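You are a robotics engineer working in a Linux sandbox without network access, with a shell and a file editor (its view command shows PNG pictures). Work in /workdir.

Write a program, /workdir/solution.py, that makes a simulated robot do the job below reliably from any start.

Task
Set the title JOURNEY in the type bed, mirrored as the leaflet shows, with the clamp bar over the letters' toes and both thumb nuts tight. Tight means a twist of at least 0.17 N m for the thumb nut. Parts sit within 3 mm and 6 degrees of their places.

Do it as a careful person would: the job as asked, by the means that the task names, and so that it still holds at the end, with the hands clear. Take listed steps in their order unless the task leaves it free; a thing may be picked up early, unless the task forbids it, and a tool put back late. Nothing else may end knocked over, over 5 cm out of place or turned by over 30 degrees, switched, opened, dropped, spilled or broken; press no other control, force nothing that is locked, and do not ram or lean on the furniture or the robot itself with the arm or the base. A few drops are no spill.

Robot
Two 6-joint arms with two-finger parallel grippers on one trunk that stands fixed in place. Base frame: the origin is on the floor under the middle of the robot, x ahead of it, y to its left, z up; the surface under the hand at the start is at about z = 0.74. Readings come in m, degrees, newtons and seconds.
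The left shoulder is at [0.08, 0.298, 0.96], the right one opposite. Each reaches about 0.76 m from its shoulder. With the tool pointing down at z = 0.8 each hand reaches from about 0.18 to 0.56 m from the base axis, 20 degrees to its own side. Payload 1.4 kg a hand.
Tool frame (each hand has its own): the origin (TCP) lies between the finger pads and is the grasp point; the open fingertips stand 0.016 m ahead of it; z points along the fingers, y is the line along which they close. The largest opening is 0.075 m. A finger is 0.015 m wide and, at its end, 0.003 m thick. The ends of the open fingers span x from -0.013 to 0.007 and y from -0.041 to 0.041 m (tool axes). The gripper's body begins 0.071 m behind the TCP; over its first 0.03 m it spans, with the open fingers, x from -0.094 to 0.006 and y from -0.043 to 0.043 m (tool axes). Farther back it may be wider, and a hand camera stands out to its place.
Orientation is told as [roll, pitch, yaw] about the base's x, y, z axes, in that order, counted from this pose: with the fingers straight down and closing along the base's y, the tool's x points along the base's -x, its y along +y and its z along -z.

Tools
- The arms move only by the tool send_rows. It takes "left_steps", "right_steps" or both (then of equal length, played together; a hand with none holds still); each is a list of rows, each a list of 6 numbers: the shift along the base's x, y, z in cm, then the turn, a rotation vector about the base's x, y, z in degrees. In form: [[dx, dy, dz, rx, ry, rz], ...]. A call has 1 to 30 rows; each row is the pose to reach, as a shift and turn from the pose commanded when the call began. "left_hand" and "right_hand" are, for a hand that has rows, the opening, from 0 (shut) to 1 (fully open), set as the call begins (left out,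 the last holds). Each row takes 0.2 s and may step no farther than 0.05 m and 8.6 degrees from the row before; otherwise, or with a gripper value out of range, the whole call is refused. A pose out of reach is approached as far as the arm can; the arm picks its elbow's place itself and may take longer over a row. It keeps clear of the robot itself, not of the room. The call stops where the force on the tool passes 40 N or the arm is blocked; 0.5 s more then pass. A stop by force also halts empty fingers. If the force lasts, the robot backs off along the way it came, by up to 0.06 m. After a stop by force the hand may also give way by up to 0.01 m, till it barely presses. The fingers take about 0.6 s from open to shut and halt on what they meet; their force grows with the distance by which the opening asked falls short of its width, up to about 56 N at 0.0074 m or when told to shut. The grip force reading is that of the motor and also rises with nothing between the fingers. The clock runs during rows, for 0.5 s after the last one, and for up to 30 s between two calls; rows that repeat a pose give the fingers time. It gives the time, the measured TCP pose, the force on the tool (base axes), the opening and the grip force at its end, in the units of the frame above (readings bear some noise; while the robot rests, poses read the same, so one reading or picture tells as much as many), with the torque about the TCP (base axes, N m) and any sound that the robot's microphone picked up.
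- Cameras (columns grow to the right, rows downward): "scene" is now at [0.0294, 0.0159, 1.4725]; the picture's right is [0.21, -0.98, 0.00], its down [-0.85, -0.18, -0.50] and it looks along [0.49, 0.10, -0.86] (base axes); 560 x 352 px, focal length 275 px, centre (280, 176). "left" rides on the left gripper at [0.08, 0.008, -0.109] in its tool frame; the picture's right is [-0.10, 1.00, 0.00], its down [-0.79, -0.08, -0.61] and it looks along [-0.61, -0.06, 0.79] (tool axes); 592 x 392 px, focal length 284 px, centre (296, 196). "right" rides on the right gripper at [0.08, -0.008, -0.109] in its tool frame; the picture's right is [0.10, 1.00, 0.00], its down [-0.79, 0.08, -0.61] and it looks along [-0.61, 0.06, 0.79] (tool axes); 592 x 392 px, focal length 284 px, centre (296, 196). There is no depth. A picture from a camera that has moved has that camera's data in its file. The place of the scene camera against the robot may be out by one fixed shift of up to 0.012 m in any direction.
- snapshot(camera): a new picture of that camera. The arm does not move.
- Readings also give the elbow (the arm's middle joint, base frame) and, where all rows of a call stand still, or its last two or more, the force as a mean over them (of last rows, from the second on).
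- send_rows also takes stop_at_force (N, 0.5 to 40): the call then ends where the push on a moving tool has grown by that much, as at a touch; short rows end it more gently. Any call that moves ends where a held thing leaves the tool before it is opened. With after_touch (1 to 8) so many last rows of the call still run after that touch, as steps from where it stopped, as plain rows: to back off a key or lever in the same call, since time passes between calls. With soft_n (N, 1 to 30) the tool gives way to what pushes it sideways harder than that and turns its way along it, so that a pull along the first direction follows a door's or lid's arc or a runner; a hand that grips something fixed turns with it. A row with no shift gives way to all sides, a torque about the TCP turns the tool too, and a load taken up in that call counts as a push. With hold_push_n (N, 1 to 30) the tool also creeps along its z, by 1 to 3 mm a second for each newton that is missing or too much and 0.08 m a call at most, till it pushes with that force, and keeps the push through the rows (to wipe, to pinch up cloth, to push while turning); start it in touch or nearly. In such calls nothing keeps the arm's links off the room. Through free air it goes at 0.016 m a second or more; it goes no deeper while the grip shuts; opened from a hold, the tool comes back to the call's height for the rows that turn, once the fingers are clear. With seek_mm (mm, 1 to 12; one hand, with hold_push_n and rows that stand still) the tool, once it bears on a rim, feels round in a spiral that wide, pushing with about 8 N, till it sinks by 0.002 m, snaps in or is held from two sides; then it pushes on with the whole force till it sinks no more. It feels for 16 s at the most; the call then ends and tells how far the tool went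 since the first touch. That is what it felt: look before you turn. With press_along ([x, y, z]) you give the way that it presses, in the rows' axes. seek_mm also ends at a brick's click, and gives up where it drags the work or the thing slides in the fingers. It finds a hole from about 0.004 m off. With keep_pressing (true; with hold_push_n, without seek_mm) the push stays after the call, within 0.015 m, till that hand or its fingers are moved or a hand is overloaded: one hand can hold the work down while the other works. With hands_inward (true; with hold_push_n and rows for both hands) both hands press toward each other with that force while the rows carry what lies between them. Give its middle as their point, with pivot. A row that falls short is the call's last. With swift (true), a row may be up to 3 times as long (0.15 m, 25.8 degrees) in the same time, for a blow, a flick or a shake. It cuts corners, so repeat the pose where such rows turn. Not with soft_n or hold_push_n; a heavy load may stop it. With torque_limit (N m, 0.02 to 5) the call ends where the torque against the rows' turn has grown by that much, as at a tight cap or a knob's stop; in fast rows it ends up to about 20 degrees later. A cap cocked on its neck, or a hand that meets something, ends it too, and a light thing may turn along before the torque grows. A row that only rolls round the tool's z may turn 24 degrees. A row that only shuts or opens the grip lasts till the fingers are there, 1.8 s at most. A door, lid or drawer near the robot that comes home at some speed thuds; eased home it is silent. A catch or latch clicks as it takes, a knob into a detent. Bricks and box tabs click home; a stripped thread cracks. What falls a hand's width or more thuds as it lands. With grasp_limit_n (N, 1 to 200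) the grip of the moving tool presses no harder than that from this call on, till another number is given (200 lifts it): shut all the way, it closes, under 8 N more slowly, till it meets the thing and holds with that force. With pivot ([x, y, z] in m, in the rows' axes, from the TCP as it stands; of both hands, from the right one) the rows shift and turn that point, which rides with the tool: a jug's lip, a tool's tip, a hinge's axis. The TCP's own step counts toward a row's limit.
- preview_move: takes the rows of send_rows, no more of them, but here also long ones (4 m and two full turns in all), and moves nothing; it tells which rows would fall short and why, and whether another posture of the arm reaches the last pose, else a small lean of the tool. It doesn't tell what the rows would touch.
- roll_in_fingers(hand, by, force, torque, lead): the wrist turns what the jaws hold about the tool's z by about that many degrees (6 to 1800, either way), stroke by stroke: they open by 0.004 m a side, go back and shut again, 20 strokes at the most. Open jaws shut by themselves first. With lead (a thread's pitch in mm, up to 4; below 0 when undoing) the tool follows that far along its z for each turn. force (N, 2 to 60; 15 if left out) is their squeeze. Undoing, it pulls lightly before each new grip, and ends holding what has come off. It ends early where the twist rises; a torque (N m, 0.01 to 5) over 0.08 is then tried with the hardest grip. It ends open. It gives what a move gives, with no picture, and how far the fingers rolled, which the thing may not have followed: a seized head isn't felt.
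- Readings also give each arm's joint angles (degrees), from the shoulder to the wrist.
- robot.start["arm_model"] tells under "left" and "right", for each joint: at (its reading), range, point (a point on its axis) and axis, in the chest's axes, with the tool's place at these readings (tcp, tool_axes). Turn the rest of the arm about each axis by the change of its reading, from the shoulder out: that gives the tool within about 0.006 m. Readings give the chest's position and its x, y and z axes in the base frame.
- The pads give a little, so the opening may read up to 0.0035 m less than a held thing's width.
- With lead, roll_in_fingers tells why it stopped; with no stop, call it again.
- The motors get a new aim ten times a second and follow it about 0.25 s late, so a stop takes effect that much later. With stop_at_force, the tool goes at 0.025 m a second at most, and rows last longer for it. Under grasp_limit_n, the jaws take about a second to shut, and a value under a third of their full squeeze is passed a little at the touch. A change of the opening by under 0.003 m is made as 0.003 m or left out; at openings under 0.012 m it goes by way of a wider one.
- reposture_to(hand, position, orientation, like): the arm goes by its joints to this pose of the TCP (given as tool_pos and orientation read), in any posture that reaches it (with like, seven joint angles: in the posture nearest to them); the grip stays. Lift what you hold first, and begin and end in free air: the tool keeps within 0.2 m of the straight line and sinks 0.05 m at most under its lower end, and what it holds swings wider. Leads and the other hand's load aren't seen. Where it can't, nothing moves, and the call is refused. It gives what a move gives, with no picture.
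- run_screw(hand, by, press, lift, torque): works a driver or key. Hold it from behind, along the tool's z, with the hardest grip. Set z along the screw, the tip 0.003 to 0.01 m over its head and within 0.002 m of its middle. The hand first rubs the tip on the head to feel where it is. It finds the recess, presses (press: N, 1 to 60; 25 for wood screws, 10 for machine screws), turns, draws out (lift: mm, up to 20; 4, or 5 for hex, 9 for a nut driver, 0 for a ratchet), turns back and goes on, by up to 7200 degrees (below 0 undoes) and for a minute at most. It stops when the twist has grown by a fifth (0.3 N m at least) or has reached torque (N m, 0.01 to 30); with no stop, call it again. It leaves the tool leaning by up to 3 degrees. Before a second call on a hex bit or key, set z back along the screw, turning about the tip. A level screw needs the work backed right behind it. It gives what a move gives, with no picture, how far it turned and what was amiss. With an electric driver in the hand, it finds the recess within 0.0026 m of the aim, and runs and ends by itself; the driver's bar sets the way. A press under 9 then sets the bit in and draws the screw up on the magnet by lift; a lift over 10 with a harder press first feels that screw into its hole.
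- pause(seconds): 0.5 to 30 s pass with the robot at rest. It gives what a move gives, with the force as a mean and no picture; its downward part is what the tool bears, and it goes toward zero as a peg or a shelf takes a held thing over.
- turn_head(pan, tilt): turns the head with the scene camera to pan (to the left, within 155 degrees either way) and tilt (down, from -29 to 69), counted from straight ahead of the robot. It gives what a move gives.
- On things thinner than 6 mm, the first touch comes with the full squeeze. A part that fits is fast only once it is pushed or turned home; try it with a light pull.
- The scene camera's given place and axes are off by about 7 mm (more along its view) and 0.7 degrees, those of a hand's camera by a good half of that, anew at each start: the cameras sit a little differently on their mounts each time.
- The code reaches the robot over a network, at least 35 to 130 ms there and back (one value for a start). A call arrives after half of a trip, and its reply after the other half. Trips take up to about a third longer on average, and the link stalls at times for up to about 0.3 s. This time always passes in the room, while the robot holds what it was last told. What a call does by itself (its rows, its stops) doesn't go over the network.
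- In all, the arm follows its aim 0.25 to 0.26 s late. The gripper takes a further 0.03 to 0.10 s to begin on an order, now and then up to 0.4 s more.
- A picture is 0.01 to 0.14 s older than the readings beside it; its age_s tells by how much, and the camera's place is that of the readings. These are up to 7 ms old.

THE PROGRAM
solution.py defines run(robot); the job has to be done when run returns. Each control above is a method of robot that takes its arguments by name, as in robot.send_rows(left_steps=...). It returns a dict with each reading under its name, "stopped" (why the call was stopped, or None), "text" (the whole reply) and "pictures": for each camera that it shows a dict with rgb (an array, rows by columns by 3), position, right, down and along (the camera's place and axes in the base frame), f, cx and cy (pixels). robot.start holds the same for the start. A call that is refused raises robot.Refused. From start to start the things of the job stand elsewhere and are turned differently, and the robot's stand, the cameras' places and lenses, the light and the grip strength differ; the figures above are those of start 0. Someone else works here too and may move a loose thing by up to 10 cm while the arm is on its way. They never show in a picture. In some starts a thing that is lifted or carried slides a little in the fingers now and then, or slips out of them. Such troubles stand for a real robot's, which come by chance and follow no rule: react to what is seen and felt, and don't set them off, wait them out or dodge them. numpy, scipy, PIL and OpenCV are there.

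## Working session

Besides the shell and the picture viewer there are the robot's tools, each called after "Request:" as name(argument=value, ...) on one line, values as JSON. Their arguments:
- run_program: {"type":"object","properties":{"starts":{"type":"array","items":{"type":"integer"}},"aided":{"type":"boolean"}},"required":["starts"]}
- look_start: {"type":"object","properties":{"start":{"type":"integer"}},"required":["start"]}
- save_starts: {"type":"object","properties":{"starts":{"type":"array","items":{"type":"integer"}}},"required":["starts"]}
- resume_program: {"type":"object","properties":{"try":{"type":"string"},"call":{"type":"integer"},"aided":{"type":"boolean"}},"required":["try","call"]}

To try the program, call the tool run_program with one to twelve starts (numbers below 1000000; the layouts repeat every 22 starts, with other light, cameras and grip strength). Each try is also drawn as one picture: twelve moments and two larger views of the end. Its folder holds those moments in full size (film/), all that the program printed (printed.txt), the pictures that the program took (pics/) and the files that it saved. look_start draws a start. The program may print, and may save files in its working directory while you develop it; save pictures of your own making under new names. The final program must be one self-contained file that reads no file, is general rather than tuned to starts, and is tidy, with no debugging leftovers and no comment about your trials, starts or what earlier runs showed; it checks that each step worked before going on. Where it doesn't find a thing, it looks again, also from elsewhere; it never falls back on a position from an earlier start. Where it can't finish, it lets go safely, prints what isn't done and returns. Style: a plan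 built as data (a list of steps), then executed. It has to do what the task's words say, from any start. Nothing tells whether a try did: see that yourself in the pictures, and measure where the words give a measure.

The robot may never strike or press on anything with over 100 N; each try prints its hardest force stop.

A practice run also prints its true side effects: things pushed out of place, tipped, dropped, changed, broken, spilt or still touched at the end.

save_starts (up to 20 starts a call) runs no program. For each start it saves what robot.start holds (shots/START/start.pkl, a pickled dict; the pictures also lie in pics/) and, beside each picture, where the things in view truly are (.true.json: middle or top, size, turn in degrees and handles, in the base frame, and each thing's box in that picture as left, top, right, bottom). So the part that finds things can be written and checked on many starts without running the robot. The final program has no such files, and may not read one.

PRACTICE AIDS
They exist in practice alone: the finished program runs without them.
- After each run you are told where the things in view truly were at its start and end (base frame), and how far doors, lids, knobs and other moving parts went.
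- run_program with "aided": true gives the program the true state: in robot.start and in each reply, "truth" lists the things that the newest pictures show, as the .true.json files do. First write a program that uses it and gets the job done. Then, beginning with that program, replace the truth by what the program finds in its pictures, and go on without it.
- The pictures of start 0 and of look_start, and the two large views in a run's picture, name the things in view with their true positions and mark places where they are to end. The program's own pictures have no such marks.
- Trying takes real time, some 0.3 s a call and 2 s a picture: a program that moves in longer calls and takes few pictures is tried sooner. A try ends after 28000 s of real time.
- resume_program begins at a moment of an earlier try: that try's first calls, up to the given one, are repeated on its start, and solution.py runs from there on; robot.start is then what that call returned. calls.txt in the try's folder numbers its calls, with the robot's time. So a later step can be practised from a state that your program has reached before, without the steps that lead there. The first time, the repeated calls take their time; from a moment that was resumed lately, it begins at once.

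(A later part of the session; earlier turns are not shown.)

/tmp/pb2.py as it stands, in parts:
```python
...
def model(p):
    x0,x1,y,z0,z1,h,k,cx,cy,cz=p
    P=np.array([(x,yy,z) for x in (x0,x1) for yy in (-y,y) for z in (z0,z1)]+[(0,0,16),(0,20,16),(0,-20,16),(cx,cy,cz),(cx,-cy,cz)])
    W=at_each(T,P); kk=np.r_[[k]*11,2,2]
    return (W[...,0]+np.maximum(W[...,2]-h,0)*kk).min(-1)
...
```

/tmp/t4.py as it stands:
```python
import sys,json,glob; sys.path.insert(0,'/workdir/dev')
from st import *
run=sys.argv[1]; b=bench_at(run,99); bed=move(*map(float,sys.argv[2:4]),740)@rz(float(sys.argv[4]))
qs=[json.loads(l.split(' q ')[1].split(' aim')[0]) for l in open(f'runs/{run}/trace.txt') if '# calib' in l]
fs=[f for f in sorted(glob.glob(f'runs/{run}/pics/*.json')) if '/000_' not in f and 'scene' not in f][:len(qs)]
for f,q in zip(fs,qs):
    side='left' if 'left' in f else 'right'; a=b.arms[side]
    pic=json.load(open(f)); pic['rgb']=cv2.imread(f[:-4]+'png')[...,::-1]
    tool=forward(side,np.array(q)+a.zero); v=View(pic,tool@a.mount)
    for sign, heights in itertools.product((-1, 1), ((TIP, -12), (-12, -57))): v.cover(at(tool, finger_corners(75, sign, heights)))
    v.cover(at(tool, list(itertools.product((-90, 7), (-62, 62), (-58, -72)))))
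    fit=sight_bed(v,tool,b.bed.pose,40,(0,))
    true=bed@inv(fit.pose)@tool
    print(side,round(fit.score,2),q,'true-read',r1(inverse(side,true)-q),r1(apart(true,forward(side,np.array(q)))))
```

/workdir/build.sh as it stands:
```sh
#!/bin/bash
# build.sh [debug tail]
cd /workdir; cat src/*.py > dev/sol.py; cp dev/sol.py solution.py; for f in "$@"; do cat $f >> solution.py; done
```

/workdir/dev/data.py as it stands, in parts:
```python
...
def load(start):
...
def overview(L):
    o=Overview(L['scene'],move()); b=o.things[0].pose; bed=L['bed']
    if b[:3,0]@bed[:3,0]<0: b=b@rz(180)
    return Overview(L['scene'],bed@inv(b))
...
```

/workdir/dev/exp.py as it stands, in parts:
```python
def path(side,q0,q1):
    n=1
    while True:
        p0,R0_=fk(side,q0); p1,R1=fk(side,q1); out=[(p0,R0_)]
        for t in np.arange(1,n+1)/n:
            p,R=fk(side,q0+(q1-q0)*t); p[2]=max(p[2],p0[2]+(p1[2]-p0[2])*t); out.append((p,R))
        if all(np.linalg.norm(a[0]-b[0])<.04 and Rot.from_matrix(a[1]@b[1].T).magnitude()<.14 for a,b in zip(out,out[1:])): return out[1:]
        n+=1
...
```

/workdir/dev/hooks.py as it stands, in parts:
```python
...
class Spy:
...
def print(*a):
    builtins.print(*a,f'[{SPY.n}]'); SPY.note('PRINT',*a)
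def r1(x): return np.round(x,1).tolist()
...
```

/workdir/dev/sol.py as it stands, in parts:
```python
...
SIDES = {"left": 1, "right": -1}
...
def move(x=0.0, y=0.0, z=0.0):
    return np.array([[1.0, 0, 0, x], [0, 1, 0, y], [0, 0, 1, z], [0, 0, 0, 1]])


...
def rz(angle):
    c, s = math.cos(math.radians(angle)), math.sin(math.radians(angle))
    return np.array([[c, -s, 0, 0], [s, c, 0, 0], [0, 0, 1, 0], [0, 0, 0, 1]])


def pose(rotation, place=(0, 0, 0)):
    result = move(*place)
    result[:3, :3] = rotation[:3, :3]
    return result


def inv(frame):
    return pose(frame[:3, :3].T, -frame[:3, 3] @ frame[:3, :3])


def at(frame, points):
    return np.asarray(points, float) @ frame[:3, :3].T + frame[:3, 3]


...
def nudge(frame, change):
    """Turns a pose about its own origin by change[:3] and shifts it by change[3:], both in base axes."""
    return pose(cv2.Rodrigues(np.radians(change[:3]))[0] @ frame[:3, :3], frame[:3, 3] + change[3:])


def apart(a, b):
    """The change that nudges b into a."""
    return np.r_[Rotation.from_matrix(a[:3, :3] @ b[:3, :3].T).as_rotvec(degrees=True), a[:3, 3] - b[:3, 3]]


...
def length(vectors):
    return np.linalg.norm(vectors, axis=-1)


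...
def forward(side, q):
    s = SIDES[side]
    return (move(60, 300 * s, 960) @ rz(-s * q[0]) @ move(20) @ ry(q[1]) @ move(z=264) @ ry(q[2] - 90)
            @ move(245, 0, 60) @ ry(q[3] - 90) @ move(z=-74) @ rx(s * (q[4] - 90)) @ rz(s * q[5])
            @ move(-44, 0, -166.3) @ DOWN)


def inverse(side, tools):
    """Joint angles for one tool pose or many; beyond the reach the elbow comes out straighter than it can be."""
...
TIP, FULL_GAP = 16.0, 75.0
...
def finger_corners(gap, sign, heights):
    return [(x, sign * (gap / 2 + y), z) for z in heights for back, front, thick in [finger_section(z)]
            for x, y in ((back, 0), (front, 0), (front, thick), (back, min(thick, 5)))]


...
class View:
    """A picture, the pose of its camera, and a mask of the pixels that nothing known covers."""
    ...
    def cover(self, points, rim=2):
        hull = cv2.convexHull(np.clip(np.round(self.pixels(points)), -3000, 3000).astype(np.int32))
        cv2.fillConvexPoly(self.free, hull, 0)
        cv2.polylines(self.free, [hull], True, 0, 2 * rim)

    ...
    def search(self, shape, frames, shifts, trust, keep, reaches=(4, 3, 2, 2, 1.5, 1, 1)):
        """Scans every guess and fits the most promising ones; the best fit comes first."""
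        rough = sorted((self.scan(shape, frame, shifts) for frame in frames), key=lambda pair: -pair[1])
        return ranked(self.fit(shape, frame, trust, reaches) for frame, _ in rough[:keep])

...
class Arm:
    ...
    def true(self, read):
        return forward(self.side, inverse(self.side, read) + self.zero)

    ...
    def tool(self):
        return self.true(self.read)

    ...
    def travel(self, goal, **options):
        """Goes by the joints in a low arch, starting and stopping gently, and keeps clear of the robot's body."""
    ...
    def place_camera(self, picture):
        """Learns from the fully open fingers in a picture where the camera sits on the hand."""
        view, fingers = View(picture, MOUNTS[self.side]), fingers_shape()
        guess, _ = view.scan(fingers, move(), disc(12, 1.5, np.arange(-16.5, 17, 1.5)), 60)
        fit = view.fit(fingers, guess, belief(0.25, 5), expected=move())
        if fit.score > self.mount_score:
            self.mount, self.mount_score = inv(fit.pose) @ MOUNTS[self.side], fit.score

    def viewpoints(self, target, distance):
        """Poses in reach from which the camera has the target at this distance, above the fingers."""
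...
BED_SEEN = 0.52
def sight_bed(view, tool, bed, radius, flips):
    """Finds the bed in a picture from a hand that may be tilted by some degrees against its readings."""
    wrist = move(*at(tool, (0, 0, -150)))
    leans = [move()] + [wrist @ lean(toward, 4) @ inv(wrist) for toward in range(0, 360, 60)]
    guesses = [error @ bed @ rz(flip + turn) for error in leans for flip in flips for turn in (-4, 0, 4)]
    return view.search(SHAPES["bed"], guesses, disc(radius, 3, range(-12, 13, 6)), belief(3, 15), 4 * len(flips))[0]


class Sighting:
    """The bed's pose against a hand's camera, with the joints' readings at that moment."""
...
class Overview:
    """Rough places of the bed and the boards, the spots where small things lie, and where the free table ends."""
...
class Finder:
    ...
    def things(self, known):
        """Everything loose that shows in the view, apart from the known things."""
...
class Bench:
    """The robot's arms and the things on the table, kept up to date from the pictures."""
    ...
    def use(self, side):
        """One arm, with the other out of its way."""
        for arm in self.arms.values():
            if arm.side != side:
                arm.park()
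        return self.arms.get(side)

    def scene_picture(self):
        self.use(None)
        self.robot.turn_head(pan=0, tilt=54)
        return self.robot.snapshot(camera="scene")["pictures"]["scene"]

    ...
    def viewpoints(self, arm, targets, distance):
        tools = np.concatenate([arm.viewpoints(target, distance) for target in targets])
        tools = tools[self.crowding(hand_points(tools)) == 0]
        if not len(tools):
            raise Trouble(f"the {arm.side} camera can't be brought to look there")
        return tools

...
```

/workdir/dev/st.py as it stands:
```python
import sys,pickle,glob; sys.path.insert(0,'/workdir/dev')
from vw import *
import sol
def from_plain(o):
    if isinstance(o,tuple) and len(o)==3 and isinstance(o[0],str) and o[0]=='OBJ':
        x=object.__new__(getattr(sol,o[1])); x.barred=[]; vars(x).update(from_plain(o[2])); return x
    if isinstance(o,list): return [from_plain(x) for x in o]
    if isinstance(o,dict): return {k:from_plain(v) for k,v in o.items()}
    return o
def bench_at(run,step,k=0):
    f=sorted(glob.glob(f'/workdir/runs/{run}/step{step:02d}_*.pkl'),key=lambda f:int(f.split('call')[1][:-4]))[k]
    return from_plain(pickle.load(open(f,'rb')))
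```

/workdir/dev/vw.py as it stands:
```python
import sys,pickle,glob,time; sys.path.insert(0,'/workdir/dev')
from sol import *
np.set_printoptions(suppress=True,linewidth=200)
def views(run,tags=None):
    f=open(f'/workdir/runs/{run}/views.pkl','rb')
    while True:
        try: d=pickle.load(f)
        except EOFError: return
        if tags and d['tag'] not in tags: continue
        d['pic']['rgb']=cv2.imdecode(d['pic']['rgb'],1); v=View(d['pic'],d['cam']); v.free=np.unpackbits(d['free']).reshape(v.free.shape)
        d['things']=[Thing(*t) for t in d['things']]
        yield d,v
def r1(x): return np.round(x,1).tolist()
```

```bash
cd /workdir && OMP_NUM_THREADS=1 python3 /tmp/t4.py 030_start78 461 32 168; python3 - <<'E'
import cv2,glob,numpy as np
fs=[f for f in sorted(glob.glob('/workdir/runs/030_start78/pics/*right.png')) if '/000_' not in f]
print(fs)
ims=[cv2.imread(f) for f in fs[:6]]
cv2.imwrite('/tmp/sheet.png',np.vstack([np.hstack(ims[:3]),np.hstack(ims[3:6])]))
E
```

```text
left 0.8 [27.2, 55.0, 52.9, 72.0, 89.8, 107.1] true-read [0.4, 2.5, -5.0, 4.2, 1.6, -1.7] [2.2, 0.8, -2.1, -1.1, 1.5, -0.2]
left 0.83 [54.5, 18.2, 141.1, -15.4, 117.9, -107.9] true-read [-0.6, 0.7, -1.9, 3.3, 0.6, -3.3] [4.2, 0.4, -1.4, 4.9, 1.1, -0.4]
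left 0.85 [10.9, 20.5, 127.6, 0.3, 57.9, 96.0] true-read [0.6, 0.3, -2.8, 5.0, 1.3, -2.1] [2.3, 0.9, -1.5, 0.2, -1.5, 0.2]
left 0.85 [50.3, 46.0, 77.3, 55.0, 109.2, -87.5] true-read [0.5, 3.3, -4.7, 4.6, 2.7, -1.4] [4.6, 0.3, -1.8, 3.6, -0.2, -0.9]
left 0.75 [38.8, 25.5, 110.1, 13.2, 91.9, -19.9] true-read [-0.0, 1.0, -2.1, 3.3, 0.8, -2.8] [3.1, 0.5, -2.0, 1.7, 4.8, -0.5]
left 0.8 [28.4, 26.9, 95.4, 41.1, 88.0, 110.5] true-read [0.9, 1.6, -2.9, 3.4, 2.0, -1.7] [3.1, 0.6, -2.0, -2.2, -1.1, -2.5]
right 0.74 [44.3, 45.6, 68.5, 50.8, 91.0, -35.8] true-read [-4.5, 6.4, -9.3, 13.1, -2.9, -6.1] [-5.4, 8.7, 2.1, 6.7, -38.1, -11.8]
right 0.79 [22.0, 23.6, 121.6, -4.8, 59.7, 105.8] true-read [-3.8, 7.3, -9.7, 14.9, -4.2, -5.7] [-2.4, 9.2, 2.6, 9.1, -18.1, -26.8]
right 0.78 [63.0, 19.2, 130.4, -12.1, 120.0, -101.3] true-read [-7.4, 3.1, -1.3, 5.8, -6.9, -8.5] [-9.4, 6.3, 2.8, 25.6, -30.5, -35.8]
right 0.76 [28.0, 60.2, 39.8, 65.4, 72.1, 86.9] true-read [-2.5, 8.9, -12.2, 16.0, -1.4, -4.7] [-4.4, 10.3, 2.2, -18.9, -31.9, -27.0]
right 0.79 [26.1, 40.8, 84.4, 31.7, 67.8, 86.2] true-read [-3.5, 7.2, -13.8, 14.1, -3.4, -5.3] [-0.8, 5.5, 2.2, 16.5, -18.2, 0.1]
right 0.76 [44.0, 18.2, 109.8, 11.4, 92.2, 4.1] true-read [-5.5, 5.4, -5.2, 10.4, -5.4, -6.5] [-6.4, 8.3, 2.9, 7.9, -35.8, -28.3]
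['/workdir/runs/030_start78/pics/037_right.png', '/workdir/runs/030_start78/pics/041_right.png', '/workdir/runs/030_start78/pics/046_right.png', '/workdir/runs/030_start78/pics/052_right.png', '/workdir/runs/030_start78/pics/054_right.png', '/workdir/runs/030_start78/pics/058_right.png']
```

View /tmp/sheet.png

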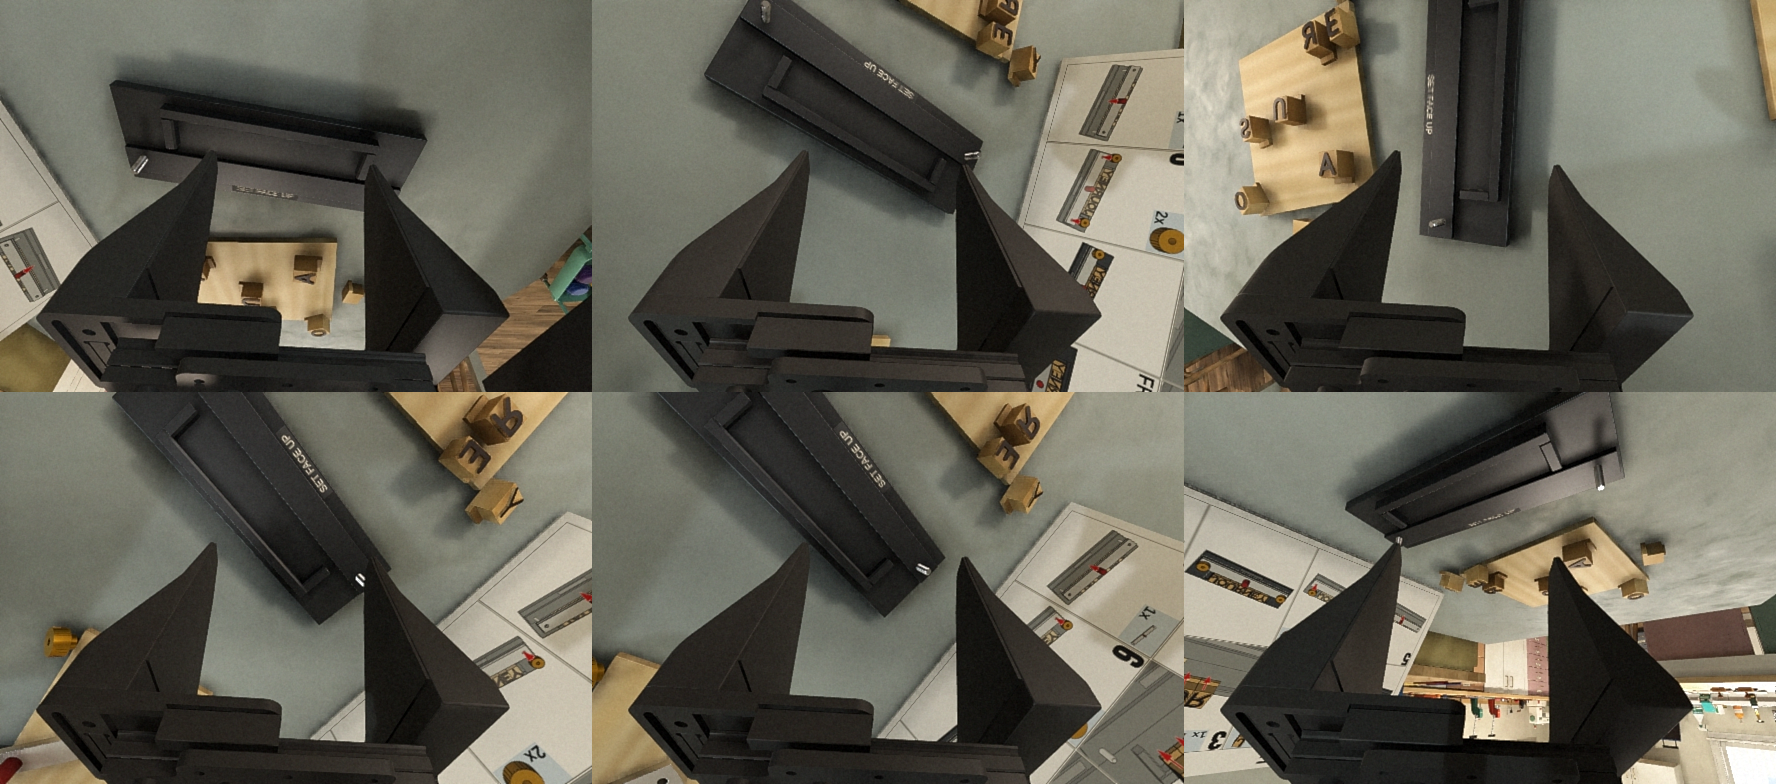

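Request:
save_starts(starts=[78,100,101,102,103,104,105,106,107,108,109,110,111,112,113,114,115,116,117,118])

```text
shots/78: start.pkl, pics/000_scene.true.json, pics/000_right.true.json, pics/000_left.true.json
shots/100: start.pkl, pics/000_scene.true.json, pics/000_right.true.json, pics/000_left.true.json
shots/101: start.pkl, pics/000_scene.true.json, pics/000_right.true.json, pics/000_left.true.json
shots/102: start.pkl, pics/000_scene.true.json, pics/000_right.true.json, pics/000_left.true.json
shots/103: start.pkl, pics/000_scene.true.json, pics/000_right.true.json, pics/000_left.true.json
shots/104: start.pkl, pics/000_scene.true.json, pics/000_right.true.json, pics/000_left.true.json
shots/105: start.pkl, pics/000_scene.true.json, pics/000_right.true.json, pics/000_left.true.json
shots/106: start.pkl, pics/000_scene.true.json, pics/000_right.true.json, pics/000_left.true.json
shots/107: start.pkl, pics/000_scene.true.json, pics/000_right.true.json, pics/000_left.true.json
shots/108: start.pkl, pics/000_scene.true.json, pics/000_right.true.json, pics/000_left.true.json
shots/109: start.pkl, pics/000_scene.true.json, pics/000_right.true.json, pics/000_left.true.json
shots/110: start.pkl, pics/000_scene.true.json, pics/000_right.true.json, pics/000_left.true.json
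shots/111: start.pkl, pics/000_scene.true.json, pics/000_right.true.json, pics/000_left.true.json
shots/112: start.pkl, pics/000_scene.true.json, pics/000_right.true.json, pics/000_left.true.json
shots/113: start.pkl, pics/000_scene.true.json, pics/000_right.true.json, pics/000_left.true.json
shots/114: start.pkl, pics/000_scene.true.json, pics/000_right.true.json, pics/000_left.true.json
shots/115: start.pkl, pics/000_scene.true.json, pics/000_right.true.json, pics/000_left.true.json
shots/116: start.pkl, pics/000_scene.true.json, pics/000_right.true.json, pics/000_left.true.json
shots/117: start.pkl, pics/000_scene.true.json, pics/000_right.true.json, pics/000_left.true.json
shots/118: start.pkl, pics/000_scene.true.json, pics/000_right.true.json, pics/000_left.true.json
```

```bash
cd /workdir && cat shots/78/pics/000_right.true.json | head -c 1500; echo; python3 - <<'E'
import cv2,json,numpy as np,pickle
s=pickle.load(open('/workdir/shots/78/start.pkl','rb'))
print(s['text'][:1200])
ims=[]
for side in ('left','right'):
    p=s['pictures'][side]; im=p['rgb'][...,::-1].copy()
    T=json.load(open(f'/workdir/shots/78/pics/000_{side}.true.json'))
    T=T if isinstance(T,list) else T.get('things',T)
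    A=np.array([p['right'],p['down'],p['along']])
    for t in T:
        c=A@(np.array(t['centre'])-p['position']); u=c[:2]/c[2]*p['f']+[p['cx'],p['cy']]
        cv2.circle(im,(int(u[0]),int(u[1])),3,(0,0,255),-1)
        b=t.get('box'); 
        if b: cv2.rectangle(im,(int(b[0]),int(b[1])),(int(b[2]),int(b[3])),(0,255,0))
    ims.append(im)
cv2.imwrite('/tmp/sheet.png',np.hstack(ims))
E
```

```text
{"time_s": 0.0, "things": [{"name": "type bed", "centre": [0.461, 0.033, 0.758], "size": [0.234, 0.084, 0.036], "yaw": 168.0, "tilt": 0, "foot_top_z": [0.74, 0.776], "box": [340, 130, 484, 280]}, {"name": "wood letter", "centre": [0.374, 0.249, 0.748], "size": [0.016, 0.032, 0.023], "yaw": -173.0, "tilt": 90, "foot_top_z": [0.74, 0.755], "box": [572, 171, 592, 193]}, {"name": "wood letter", "centre": [0.423, 0.327, 0.76], "size": [0.022, 0.032, 0.023], "yaw": 119.0, "tilt": 0, "foot_top_z": [0.748, 0.771]}, {"name": "wood letter", "centre": [0.509, 0.237, 0.76], "size": [0.02, 0.032, 0.023], "yaw": 83.0, "tilt": 0, "foot_top_z": [0.748, 0.771], "box": [517, 255, 553, 281]}, {"name": "wood letter", "centre": [0.561, 0.18, 0.76], "size": [0.02, 0.032, 0.023], "yaw": -88.0, "tilt": 0, "foot_top_z": [0.748, 0.771]}, {"name": "wood letter", "centre": [0.237, 0.321, 0.752], "size": [0.022, 0.032, 0.023], "yaw": -139.0, "tilt": 0, "foot_top_z": [0.74, 0.763]}, {"name": "wood letter", "centre": [0.567, 0.147, 0.76], "size": [0.018, 0.032, 0.023], "yaw": 95.0, "tilt": 0, "foot_top_z": [0.748, 0.771]}, {"name": "wood letter", "centre": [0.615, 0.142, 0.755], "size": [0.024, 0.032, 0.023], "yaw": 3.0, "tilt": 22, "foot_top_z": [0.74, 0.77]}, {"name": "clamp bar", "centre": [0.411, -0.325, 0.763], "size": [0.226, 0.027, 0.03], "yaw": 49.0, "tilt": 0, "foot_top_z": [0.748, 0.778], "box":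 [37, 73, 181, 194]}, {"name": "thumb nut", "centre": [0.39, -0.178, 0.751], "size": [0.025, 0.025, 0.0
time_s: 0.0
left_tool_pos: [0.2566, 0.4682, 0.9594]
left_orientation: [0.7, 0.2, 0.0]
left_contact_force: [0.2, -0.2, 0.4]
left_torque: [0.0, -0.02, 0.0]
left_finger_gap: 0.0752
left_gripper_force: 0.1
left_joint angles: [-34.5, 4.7, 0.0, 104.5, 70.7, 90.7, -34.6]
left_elbow: [0.094, 0.3228, 1.2231]
right_tool_pos: [0.3177, -0.0987, 0.963]
right_orientation: [0.8, -0.4, -0.5]
right_contact_force: [0.3, -1.1, -0.1]
right_torque: [-0.03, 0.04, -0.01]
right_finger_gap: 0.0752
right_gripper_force: 0.0
right_joint angles: [33.5, 19.3, 0.0, 85.8, 74.2, 89.6, 33.9]
right_elbow: [0.1491, -0.2409, 1.2089]
chest position: [0.0001, -0.0, 0.96]
chest axes: [[1.0, 0.0, 0.0], [0.0, 1.0, 0.0], [0.0, 0.0, 1.0]]
head pan, tilt: [5.9, 61.7]
```

View /tmp/sheet.png

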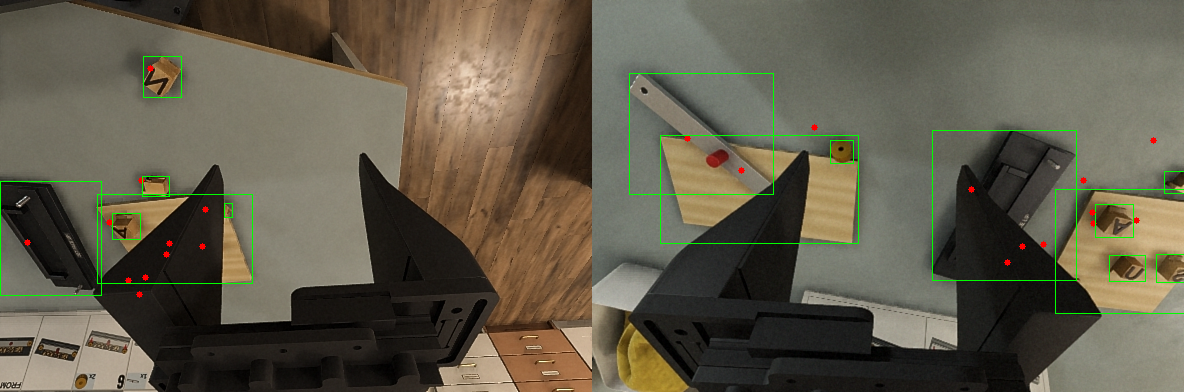

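```bash
cd /workdir && python3 - <<'E'
import cv2,json,numpy as np,pickle,glob
out=[]
for d in sorted(glob.glob('shots/*'),key=lambda s:int(s.split('/')[1])):
    s=pickle.load(open(d+'/start.pkl','rb'))
    for side in ('left','right'):
        p=s['pictures'][side]
        T=json.load(open(f'{d}/pics/000_{side}.true.json'))['things']
        A=np.array([p['right'],p['down'],p['along']]); e=[]
        for t in T:
            b=t.get('box')
            if b and max(t['size'])<0.05 and b[0]>0 and b[1]>0 and b[2]<592 and b[3]<392:
                c=A@(np.array(t['centre'])-p['position']); r=np.array([((b[0]+b[2])/2-p['cx'])/p['f'],((b[1]+b[3])/2-p['cy'])/p['f'],1])
                e.append(np.degrees(np.arccos(c@r/np.linalg.norm(c)/np.linalg.norm(r))))
        if e: out.append((round(float(np.median(e)),1),d[6:],side[0]))
print(sorted(out))
E
```

```text
[(0.4, '14', 'l'), (0.6, '101', 'r'), (0.7, '104', 'r'), (0.7, '109', 'l'), (1.0, '7', 'l'), (1.1, '13', 'r'), (1.3, '115', 'l'), (1.3, '16', 'r'), (1.5, '21', 'r'), (1.5, '4', 'r'), (1.6, '10', 'r'), (1.6, '109', 'r'), (1.6, '113', 'r'), (1.6, '21', 'l'), (1.6, '7', 'r'), (1.7, '0', 'l'), (1.7, '102', 'l'), (1.8, '117', 'l'), (1.8, '3', 'l'), (1.9, '103', 'l'), (1.9, '11', 'r'), (1.9, '23', 'l'), (1.9, '3', 'r'), (2.0, '101', 'l'), (2.0, '102', 'r'), (2.0, '107', 'r'), (2.0, '110', 'l'), (2.1, '1', 'r'), (2.1, '10', 'l'), (2.1, '117', 'r'), (2.2, '106', 'l'), (2.2, '115', 'r'), (2.2, '118', 'r'), (2.3, '19', 'r'), (2.3, '5', 'l'), (2.4, '103', 'r'), (2.4, '11', 'l'), (2.4, '111', 'l'), (2.4, '112', 'l'), (2.4, '114', 'l'), (2.4, '114', 'r'), (2.4, '14', 'r'), (2.5, '1', 'l'), (2.5, '108', 'r'), (2.5, '18', 'l'), (2.5, '5', 'r'), (2.5, '78', 'l'), (2.6, '15', 'r'), (2.7, '118', 'l'), (2.7, '15', 'l'), (2.7, '8', 'r'), (2.8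, '100', 'l'), (2.8, '13', 'l'), (2.8, '22', 'l'), (2.9, '12', 'l'), (2.9, '2', 'l'), (2.9, '20', 'r'), (2.9, '6', 'r'), (3.0, '107', 'l'), (3.0, '108', 'l'), (3.0, '9', 'r'), (3.1, '116', 'r'), (3.1, '4', 'l'), (3.2, '104', 'l'), (3.2, '105', 'r'), (3.3, '8', 'l'), (3.4, '112', 'r'), (3.4, '19', 'l'), (3.4, '20', 'l'), (3.5, '17', 'r'), (3.6, '2', 'r'), (3.6, '6', 'l'), (3.7, '16', 'l'), (3.8, '23', 'r'), (3.9, '17', 'l'), (3.9, '18', 'r'), (4.0, '110', 'r'), (4.0, '116', 'l'), (4.1, '105', 'l'), (4.1, '106', 'r'), (4.5, '0', 'r'), (4.5, '111', 'r'), (4.7, '22', 'r'), (4.7, '9', 'l'), (5.4, '113', 'l'), (7.0, '12', 'r'), (7.5, '78', 'r'), (8.0, '100', 'r')]
```

```bash
cd /workdir && cat > /tmp/exp1.py <<'E'

def run(robot):
    global SPY
    SPY=Spy(robot); b=Bench(SPY); rng=np.random.default_rng(1)
    for arm in b.arms.values(): arm.place_camera(robot.start["pictures"][arm.side])
    b.overview=Overview(b.scene_picture(),move()); b.bed=b.overview.things[0]; out=[]
    t=[t for t in robot.start['truth'] if 'bed' in t['name']][0]
    b.bed.pose=move(t['centre'][0]*1000,t['centre'][1]*1000,740)@rz(t['yaw'])
    arm=b.use('right'); been=[]
    for i in range(22):
        tools=np.concatenate([b.viewpoints(arm,[b.bed.middle],d) for d in (230,270,310)])
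        joints=inverse('right',tools)*(1,1,1,1,1,0.4)
        best=np.min([length(joints-o) for o in been],0).argmax() if been else rng.integers(len(tools))
        been.append(joints[best])
        try: arm.travel(tools[best],gap=FULL_GAP)
        except Trouble as e: print(e)
        pic=SPY.snapshot(camera='right')['pictures']['right']
        out.append(dict(pic=pic,read=arm.read,aim=arm.aim,reply={k:v for k,v in arm.reply.items() if k!='pictures'},truth=SPY.truth))
    pickle.dump((out,b.bed.pose,arm.mount),open('exp.pkl','wb'))
E
./build.sh dev/hooks.py /tmp/exp1.py
```

```text
(no output)
```

Request:
run_program(starts=[100], aided=true)

```text
start 100: the program ran to its end; ended at 142 s after 67 calls; force stops 0; side effects: none; picture: runs/032_start100/film.png
truly, at the start (base frame, m): type bed middle [0.461, 0.032, 0.758], turned 168.0 degrees; wood letter middle [0.374, 0.249, 0.748], turned -173.0 degrees; wood letter middle [0.423, 0.327, 0.76], turned 119.0 degrees; wood letter middle [0.509, 0.236, 0.76], turned 83.0 degrees; wood letter middle [0.561, 0.18, 0.76], turned -88.0 degrees; wood letter middle [0.237, 0.321, 0.752], turned -139.0 degrees; wood letter middle [0.567, 0.147, 0.76], turned 95.0 degrees; wood letter middle [0.615, 0.142, 0.755], turned 3.0 degrees; clamp bar middle [0.411, -0.325, 0.763], turned 49.0 degrees; thumb nut middle [0.39, -0.179, 0.751], turned 112.0 degrees; spare letter middle [0.497, 0.3, 0.76], turned -87.0 degrees; clamp board middle [0.465, -0.282, 0.744], turned -90.0 degrees; spare letter middle [0.433, 0.18, 0.76], turned -96.0 degrees; letter board middle [0.5, 0.24, 0.744], turned -90.0 degrees
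truly, at the end (base frame, m): type bed middle [0.461, 0.032, 0.758], turned 168.0 degrees; wood letter middle [0.374, 0.249, 0.748], turned -173.0 degrees; wood letter middle [0.423, 0.327, 0.76], turned 119.0 degrees; wood letter middle [0.509, 0.236, 0.76], turned 83.0 degrees; wood letter middle [0.561, 0.18, 0.76], turned -88.0 degrees; wood letter middle [0.237, 0.321, 0.752], turned -139.0 degrees; wood letter middle [0.567, 0.147, 0.76], turned 95.0 degrees; wood letter middle [0.615, 0.142, 0.755], turned 3.0 degrees; clamp bar middle [0.411, -0.325, 0.763], turned 49.0 degrees; thumb nut middle [0.39, -0.179, 0.751], turned 112.0 degrees; thumb nut middle [0.551, -0.298, 0.752], turned -97.0 degrees; spare letter middle [0.433, 0.18, 0.76], turned -96.0 degrees; clamp board middle [0.465, -0.282, 0.744], turned -90.0 degrees; letter board middle [0.5, 0.24, 0.744], turned -90.0 degrees; title leaflet middle [0.758, -0.032, 0.873], turned -95.0 degrees; spare letter middle [0.497, 0.3, 0.76], turned -87.0 degrees
```

```bash
cd /workdir && cat > /tmp/t5.py <<'E'
import sys,pickle; sys.path.insert(0,'/workdir/dev')
from st import *
out,bed,mount=pickle.load(open('runs/032_start100/exp.pkl','rb'))
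zero=np.array([-4.5,6,-9,12,-4,-6.]); data=[]
for o in out:
    q=inverse('right',o['read']); tool=forward('right',q+zero); v=View(o['pic'],tool@mount)
    for sign, heights in itertools.product((-1, 1), ((TIP, -12), (-12, -57))): v.cover(at(tool, finger_corners(75, sign, heights)))
    v.cover(at(tool, list(itertools.product((-90, 7), (-62, 62), (-58, -72)))))
    fit=sight_bed(v,tool,bed,45,(0,))
    true=bed@inv(fit.pose)@tool
    print(round(fit.score,2),r1(q),'lag',r1(inverse('right',o['aim'])-q),'t-r',r1(inverse('right',true)-q),r1(apart(true,o['read'])))
    data.append((q,inv(v.camera)@fit.pose,fit,v.eye,o['reply']['right_joint angles']))
pickle.dump(([(d[0],d[1],d[2].information,d[2].pose,d[3],d[2].score,d[4]) for d in data],bed,mount),open('/tmp/d5.pkl','wb'))
E
OMP_NUM_THREADS=1 python3 /tmp/t5.py; cat runs/032_start100/printed.txt
```

```text
0.84 [24.0, 55.1, 49.4, 68.6, 68.5, 62.3] lag [0.3, 0.4, -0.4, 1.5, -0.4, 0.3] t-r [-3.5, 12.1, -19.9, 18.9, -2.8, -5.8] [-0.8, 9.2, 1.9, -3.5, -28.6, -7.1]
0.81 [60.1, 14.1, 129.0, 4.1, 119.4, -103.8] lag [0.3, -0.2, 0.0, -0.2, 0.3, -0.0] t-r [-8.0, 3.2, -0.8, 4.4, -6.7, -9.7] [-8.2, 7.4, 2.9, 22.7, -33.4, -33.8]
0.82 [19.7, 23.8, 123.0, -0.2, 60.7, 103.5] lag [-0.2, 0.1, 0.0, 0.1, -0.1, 0.2] t-r [-3.4, 7.3, -9.9, 14.9, -3.5, -5.7] [-2.0, 9.3, 2.5, 6.5, -16.3, -22.8]
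0.84 [53.6, 43.8, 69.2, 60.9, 108.7, -107.1] lag [0.3, 0.6, -0.4, 0.2, 0.5, 0.0] t-r [-5.9, 1.2, 0.3, 4.9, -3.9, -8.2] [-4.6, 8.2, 2.2, 13.2, -42.8, -19.3]
0.76 [40.7, 32.6, 96.3, 21.4, 90.7, -0.0] lag [-0.1, -0.4, -0.0, 0.1, -0.2, 0.5] t-r [-4.4, 5.9, -7.2, 11.7, -3.9, -6.0] [-5.5, 8.7, 2.8, 3.5, -33.5, -21.5]
0.82 [45.5, 59.2, 44.3, 66.3, 97.7, -13.1] lag [0.0, 0.5, -1.1, 0.4, 0.3, -0.3] t-r [-4.2, 8.6, -14.1, 15.1, -2.6, -6.0] [-5.6, 8.9, 2.0, 4.0, -40.8, -9.1]
0.85 [33.8, 41.0, 79.7, 44.7, 88.6, 93.6] lag [-0.1, -0.4, 0.1, -0.0, -0.1, 0.3] t-r [-4.2, 7.4, -10.2, 13.3, -3.6, -6.5] [-3.1, 9.8, 2.7, -0.3, -30.6, -16.2]
0.79 [59.2, 27.0, 96.9, 37.7, 117.2, -59.8] lag [0.1, -0.1, -0.1, 0.2, 0.1, -0.2] t-r [-6.4, 2.6, -1.4, 6.1, -4.3, -8.8] [-7.9, 7.9, 2.5, 19.9, -39.6, -19.8]
0.83 [36.4, 13.9, 112.4, 24.0, 88.3, 96.6] lag [-0.0, -0.3, 0.0, 0.0, 0.1, 0.2] t-r [-5.2, 6.6, -6.9, 11.2, -4.5, -6.8] [-4.8, 9.5, 2.9, 3.5, -28.8, -25.3]
0.73 [42.8, 12.9, 114.2, 23.0, 91.5, -77.5] lag [0.1, -0.2, 0.0, 0.0, 0.1, -0.0] t-r [-6.3, 5.8, -5.1, 9.7, -5.3, -7.5] [-5.2, 9.0, 2.8, 9.1, -32.4, -28.4]
0.78 [41.4, 35.4, 70.3, 58.7, 90.3, -19.1] lag [-0.1, 0.8, -1.0, 0.7, 0.1, 0.3] t-r [-4.4, 6.6, -8.5, 12.2, -3.1, -6.5] [-4.9, 9.0, 2.5, 4.1, -34.5, -11.3]
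0.83 [23.1, 36.8, 98.0, 25.7, 66.4, 104.3] lag [-0.3, 0.0, 0.2, -0.2, -0.1, 0.4] t-r [-3.6, 7.8, -11.3, 15.4, -3.2, -5.8] [-1.7, 9.5, 2.2, 3.0, -21.6, -16.5]
0.84 [54.5, 64.0, 41.6, 75.1, 109.6, -84.8] lag [0.1, 0.0, -0.1, 1.2, 0.3, -0.3] t-r [-5.2, 1.0, 0.1, 5.4, -2.9, -7.4] [-4.9, 8.1, 1.7, 13.6, -43.7, -12.4]
0.75 [45.7, 38.4, 84.9, 42.3, 91.7, -94.5] lag [-0.3, -0.5, 0.3, -0.3, -0.2, -0.3] t-r [-4.7, 5.5, -7.0, 11.7, -3.1, -6.8] [-5.6, 8.8, 2.5, 6.1, -34.3, -20.0]
0.84 [24.8, 35.4, 76.1, 53.9, 68.5, 42.5] lag [-0.1, 0.0, 0.1, -0.1, -0.1, 0.5] t-r [-3.2, 9.5, -13.7, 16.0, -2.6, -5.7] [-2.2, 9.6, 2.3, 0.9, -23.0, -7.3]
0.77 [59.0, 35.1, 108.1, 11.0, 119.3, -82.0] lag [-0.0, 0.2, 0.3, -0.7, 0.0, -0.6] t-r [-6.1, 3.3, -2.4, 6.6, -4.5, -8.4] [-8.5, 7.4, 2.6, 21.0, -35.4, -27.2]
0.78 [54.6, 46.1, 75.3, 43.4, 111.8, -44.3] lag [-0.2, 0.6, -0.6, 0.5, -0.0, 0.5] t-r [-4.9, 4.1, -5.2, 9.5, -3.6, -7.5] [-7.4, 8.5, 2.7, 14.6, -38.1, -15.0]
0.84 [25.1, 50.1, 67.3, 57.0, 70.9, 105.6] lag [-0.2, 0.3, -0.0, 0.0, -0.2, 0.2] t-r [-3.3, 8.9, -13.8, 15.6, -2.7, -5.8] [-1.0, 9.0, 2.1, -1.5, -23.6, -9.1]
0.79 [36.8, 49.7, 61.7, 53.7, 89.3, 37.1] lag [-0.0, -0.1, -0.3, 0.3, 0.0, -0.2] t-r [-3.9, 8.4, -13.1, 15.1, -2.8, -5.7] [-4.4, 9.4, 2.2, 0.2, -35.1, -10.7]
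0.8 [35.0, 46.7, 50.7, 72.0, 82.6, 13.9] lag [-0.1, 0.1, -0.3, 0.2, -0.1, -0.0] t-r [-3.8, 9.6, -14.8, 15.7, -2.7, -6.0] [-3.5, 9.2, 2.3, -1.0, -33.0, -7.6]
0.85 [21.4, 28.7, 92.5, 40.2, 63.6, 60.2] lag [-0.5, -0.1, -0.2, 0.1, -0.4, -0.0] t-r [-3.5, 8.8, -11.5, 14.9, -3.0, -5.9] [-1.5, 9.5, 2.3, 3.3, -21.6, -11.4]
0.81 [38.3, 15.7, 108.1, 26.6, 89.1, 38.9] lag [0.2, -0.1, -0.2, -0.1, 0.3, -0.2] t-r [-5.3, 6.1, -6.0, 10.5, -4.3, -6.8] [-5.0, 9.0, 2.7, 3.5, -33.6, -20.7]
```

```bash
cd /workdir && cat > /tmp/t6.py <<'E'
import sys,pickle; sys.path.insert(0,'/workdir/dev')
from st import *
D,bed,mount=pickle.load(open('/tmp/d5.pkl','rb'))
def X(v): return nudge(move(),v)
def fitm(name,n,model,show=False):
    def res(p):
        return np.concatenate([apart(model(p,d[0])@mount@d[1],bed@rz(p[-1]))*np.r_[3,3,3,1,1,1] for d in D]+[p*0.02,p[-1:]*4])
    r=optimize.least_squares(res,np.zeros(n+1)); e=r.fun[:6*len(D)].reshape(-1,6)/np.r_[3,3,3,1,1,1]
    print(name,r1(r.x),'rms',np.round(e.std(0),2),'mean',r1(e.mean(0)))
    if show: print(np.round(e,1))
F=lambda q:forward('right',q)
fitm('zero',6,lambda p,q:F(q+p[:6]))
fitm('base',6,lambda p,q:move(60,-300,960)@X(p[:6])@move(-60,300,-960)@F(q))
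fitm('zero+tool',12,lambda p,q:F(q+p[:6])@X(p[6:12]))
fitm('zero+base',12,lambda p,q:move(60,-300,960)@X(p[6:12])@move(-60,300,-960)@F(q+p[:6]))
fitm('zero+base+tool',18,lambda p,q:move(60,-300,960)@X(p[6:12])@move(-60,300,-960)@F(q+p[:6])@X(p[12:18]))
fitm('zero+gain',12,lambda p,q:F(q+p[:6]+p[6:12]*(q-[40,35,85,40,90,0])/100))
E
OMP_NUM_THREADS=1 python3 /tmp/t6.py
```

```text
zero [-4.0, 4.5, -4.8, 9.8, -2.8, -2.5, -3.2] rms [0.69 0.38 0.16 4.   3.8  4.21] mean [0.1, -0.5, -0.3, -2.1, -1.4, 0.2]
base [-4.5, 8.9, 2.4, 37.5, -36.8, 60.2, -0.0] rms [ 2.22  0.69  0.45 10.78 10.06 13.06] mean [0.0, -0.0, -0.0, -0.0, 0.0, -0.0]
zero+tool [-4.2, 3.2, -4.4, 10.3, -3.0, -1.8, 0.5, 0.2, -1.3, 0.8, -0.6, 9.2, -2.8] rms [0.54 0.44 0.18 2.97 2.93 3.69] mean [0.3, -0.8, -0.2, -1.7, -1.1, -0.0]
zero+base [-0.1, 0.2, -0.7, 10.5, -2.4, -2.2, 0.4, 0.3, -0.0, 37.8, -13.4, -13.1, -0.0] rms [0.7  0.31 0.15 1.26 1.27 0.8 ] mean [-0.0, -0.0, -0.0, -0.0, 0.0, 0.0]
zero+base+tool [-0.4, -1.0, -0.3, 10.1, -2.6, -1.5, -0.4, 1.3, -0.3, 35.3, -11.0, -7.3, 0.4, 0.1, -1.2, 0.5, -0.4, 3.9, -0.0] rms [0.54 0.36 0.16 1.08 1.26 0.79] mean [-0.0, -0.0, -0.0, -0.0, 0.0, 0.0]
zero+gain [-4.0, 5.3, -6.2, 10.7, -2.8, -3.0, -4.9, -3.9, -0.5, -1.2, -0.7, 0.6, -2.8] rms [0.76 0.39 0.39 1.41 1.33 0.92] mean [-0.2, -0.3, -0.2, -0.4, -0.0, -0.0]
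```

```bash
cd /workdir && cat >> /tmp/t6.py <<'E'
print('reported - IK',[r1(np.delete(d[6],2)-d[0]) for d in D[:4]])
fitm('zero+shift after',9,lambda p,q:move(*p[6:9])@F(q+p[:6]),0)
fitm('shift before+zero',9,lambda p,q:F(inverse('right',move(*p[6:9])@F(q))+p[:6]),1)
E
OMP_NUM_THREADS=1 python3 /tmp/t6.py | tail -27
```

```text
zero+base+tool [-0.4, -1.0, -0.3, 10.1, -2.6, -1.5, -0.4, 1.3, -0.3, 35.3, -11.0, -7.3, 0.4, 0.1, -1.2, 0.5, -0.4, 3.9, -0.0] rms [0.54 0.36 0.16 1.08 1.26 0.79] mean [-0.0, -0.0, -0.0, -0.0, 0.0, 0.0]
zero+gain [-4.0, 5.3, -6.2, 10.7, -2.8, -3.0, -4.9, -3.9, -0.5, -1.2, -0.7, 0.6, -2.8] rms [0.76 0.39 0.39 1.41 1.33 0.92] mean [-0.2, -0.3, -0.2, -0.4, -0.0, -0.0]
reported - IK [[0.0, 0.1, -0.2, 0.1, 0.0, -0.0], [0.0, 0.0, -0.1, 0.1, 0.0, 0.0], [-0.0, 0.0, 0.1, -0.2, -0.0, 0.0], [-0.1, 0.0, 0.0, -0.0, -0.1, -0.1]]
zero+shift after [0.2, 0.1, -0.7, 10.5, -2.7, -1.8, 39.2, -15.1, -13.3, -0.0] rms [0.71 0.29 0.16 1.44 1.3  0.75] mean [-0.1, -0.1, -0.0, -0.0, 0.0, 0.0]
shift before+zero [0.2, 0.0, -0.3, 10.4, -1.9, -1.9, 41.0, -14.9, -11.5, -0.1] rms [0.72 0.24 0.16 1.49 1.1  0.69] mean [-0.2, -0.0, -0.0, 0.0, 0.0, 0.0]
[[-0.7  0.3  0.2  0.4  1.3  1.1]
 [-0.1 -0.2 -0.2 -1.8  0.9 -1.1]
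 [ 0.5 -0.1 -0.   1.9 -1.3 -0. ]
 [-2.3  0.2  0.1 -2.6 -0.7 -0.8]
 [ 0.3  0.1 -0.1  0.7 -0.8  0.6]
 [ 0.1  0.   0.3  1.3  2.4  0.8]
 [-0.5 -0.3 -0.3  1.  -0.7 -0. ]
 [-0.1 -0.3 -0.  -2.3  0.6 -0.8]
 [ 0.4 -0.4 -0.2  1.  -0.  -0.6]
 [-0.1 -0.4 -0.1 -0.7  0.5  0.2]
 [ 0.   0.  -0.1 -0.4 -1.4 -0.5]
 [-0.  -0.1  0.1  1.  -0.  -0.2]
 [-2.1  0.4  0.4 -2.1  0.9  0.3]
 [ 0.1 -0.1 -0.1  0.2 -1.  -0.1]
 [ 0.3 -0.2 -0.1  1.5 -0.9  0.4]
 [ 0.3  0.1 -0.  -2.4  0.6 -0.7]
 [ 0.  -0.4 -0.3 -0.8 -1.6 -0.9]
 [-0.8  0.5 -0.1  2.3 -1.4  0. ]
 [ 0.2 -0.   0.2  0.7  1.7  0.4]
 [-0.1  0.1 -0.1  1.9  0.   1.5]
 [ 0.1 -0.1 -0.   0.5  0.   1. ]
 [ 0.4  0.   0.  -0.8  1.4 -0.2]]
```

```bash
cd /workdir && cat dev/st.py; ls runs/029_start74/pics | head -8; cat runs/029_start74/pics/000_left.json | head -c 700; cat > /tmp/t7.py <<'E'
import sys,pickle,json,glob,re; sys.path.insert(0,'/workdir/dev')
from st import *
def cam(f):
    p=json.load(open(f)); return pose(np.array([p['right'],p['down'],p['along']]).T,1000*np.array(p['position'])),p
ALL={}
for run in sorted(glob.glob('runs/029_*')+glob.glob('runs/028_*')):
    name=run[5:]
    try: b0=bench_at(name,0); b=bench_at(name,1)
    except Exception as e: print(name,'skip'); continue
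    m=re.search(r'# bed .*\(\[([-\d.]+), ([-\d.]+), [\d.]+\], ([-\d.]+)\)',open(run+'/trace.txt').read())
    if not m: continue
    truth=move(1000*float(m[1]),1000*float(m[2]),740)@rz(float(m[3]))
    fs=[f for f in sorted(glob.glob(run+'/pics/*.json')) if '/000_' not in f and 'scene' not in f and 'true' not in f][:12]
    S=[]
    for f in fs:
        side='left' if 'left' in f else 'right'; a=b.arms[side]
        rel=inv(b0.arms[side].read)@cam(f'{run}/pics/000_{side}.json')[0]
        c,pic=cam(f); a.read=c@inv(rel); pic['rgb']=cv2.imread(f[:-4]+'png')[...,::-1]
        tool=a.tool; v=View(pic,tool@a.mount)
        for sign, heights in itertools.product((-1, 1), ((TIP, -12), (-12, -57))): v.cover(at(tool, finger_corners(75, sign, heights)))
        v.cover(at(tool, list(itertools.product((-90, 7), (-62, 62), (-58, -72)))))
        fit=sight_bed(v,tool,b.bed.pose,24,(0,))
        if fit.score>BED_SEEN:
            s=Sighting(a,v,fit); S.append((side,s.joints,s.seen,s.weight,a.mount))
    ALL[name]=(S,truth,b.bed.pose,{s:b0.arms[s].read for s in SIDES}); print(name,len(S),flush=True)
pickle.dump(ALL,open('/tmp/d7.pkl','wb'))
E
OMP_NUM_THREADS=1 python3 /tmp/t7.py
```

```text
import sys,pickle,glob; sys.path.insert(0,'/workdir/dev')
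from vw import *
import sol
def from_plain(o):
    if isinstance(o,tuple) and len(o)==3 and isinstance(o[0],str) and o[0]=='OBJ':
        x=object.__new__(getattr(sol,o[1])); x.barred=[]; vars(x).update(from_plain(o[2])); return x
    if isinstance(o,list): return [from_plain(x) for x in o]
    if isinstance(o,dict): return {k:from_plain(v) for k,v in o.items()}
    return o
def bench_at(run,step,k=0):
    f=sorted(glob.glob(f'/workdir/runs/{run}/step{step:02d}_*.pkl'),key=lambda f:int(f.split('call')[1][:-4]))[k]
    return from_plain(pickle.load(open(f,'rb')))
000_left.json
000_left.png
000_right.json
000_right.png
000_scene.json
000_scene.png
005_scene.json
005_scene.png
{"position": [0.1715, 0.4814, 1.0695], "right": [0.0983, 0.9951, 0.0128], "down": [0.7871, -0.0856, 0.6109], "along": [0.609, -0.05, -0.7916], "f": 284.5, "cx": 296.0, "cy": 196.0, "age_s": 0.039}028_start67 12
028_start71 12
028_start72 12
028_start73 12
028_start74 12
028_start75 12
029_start73 12
029_start74 12
029_start75 12
029_start76 12
029_start77 12
029_start78 skip
029_start79 12
029_start80 12
029_start81 12
029_start82 12
029_start83 12
029_start84 12
```

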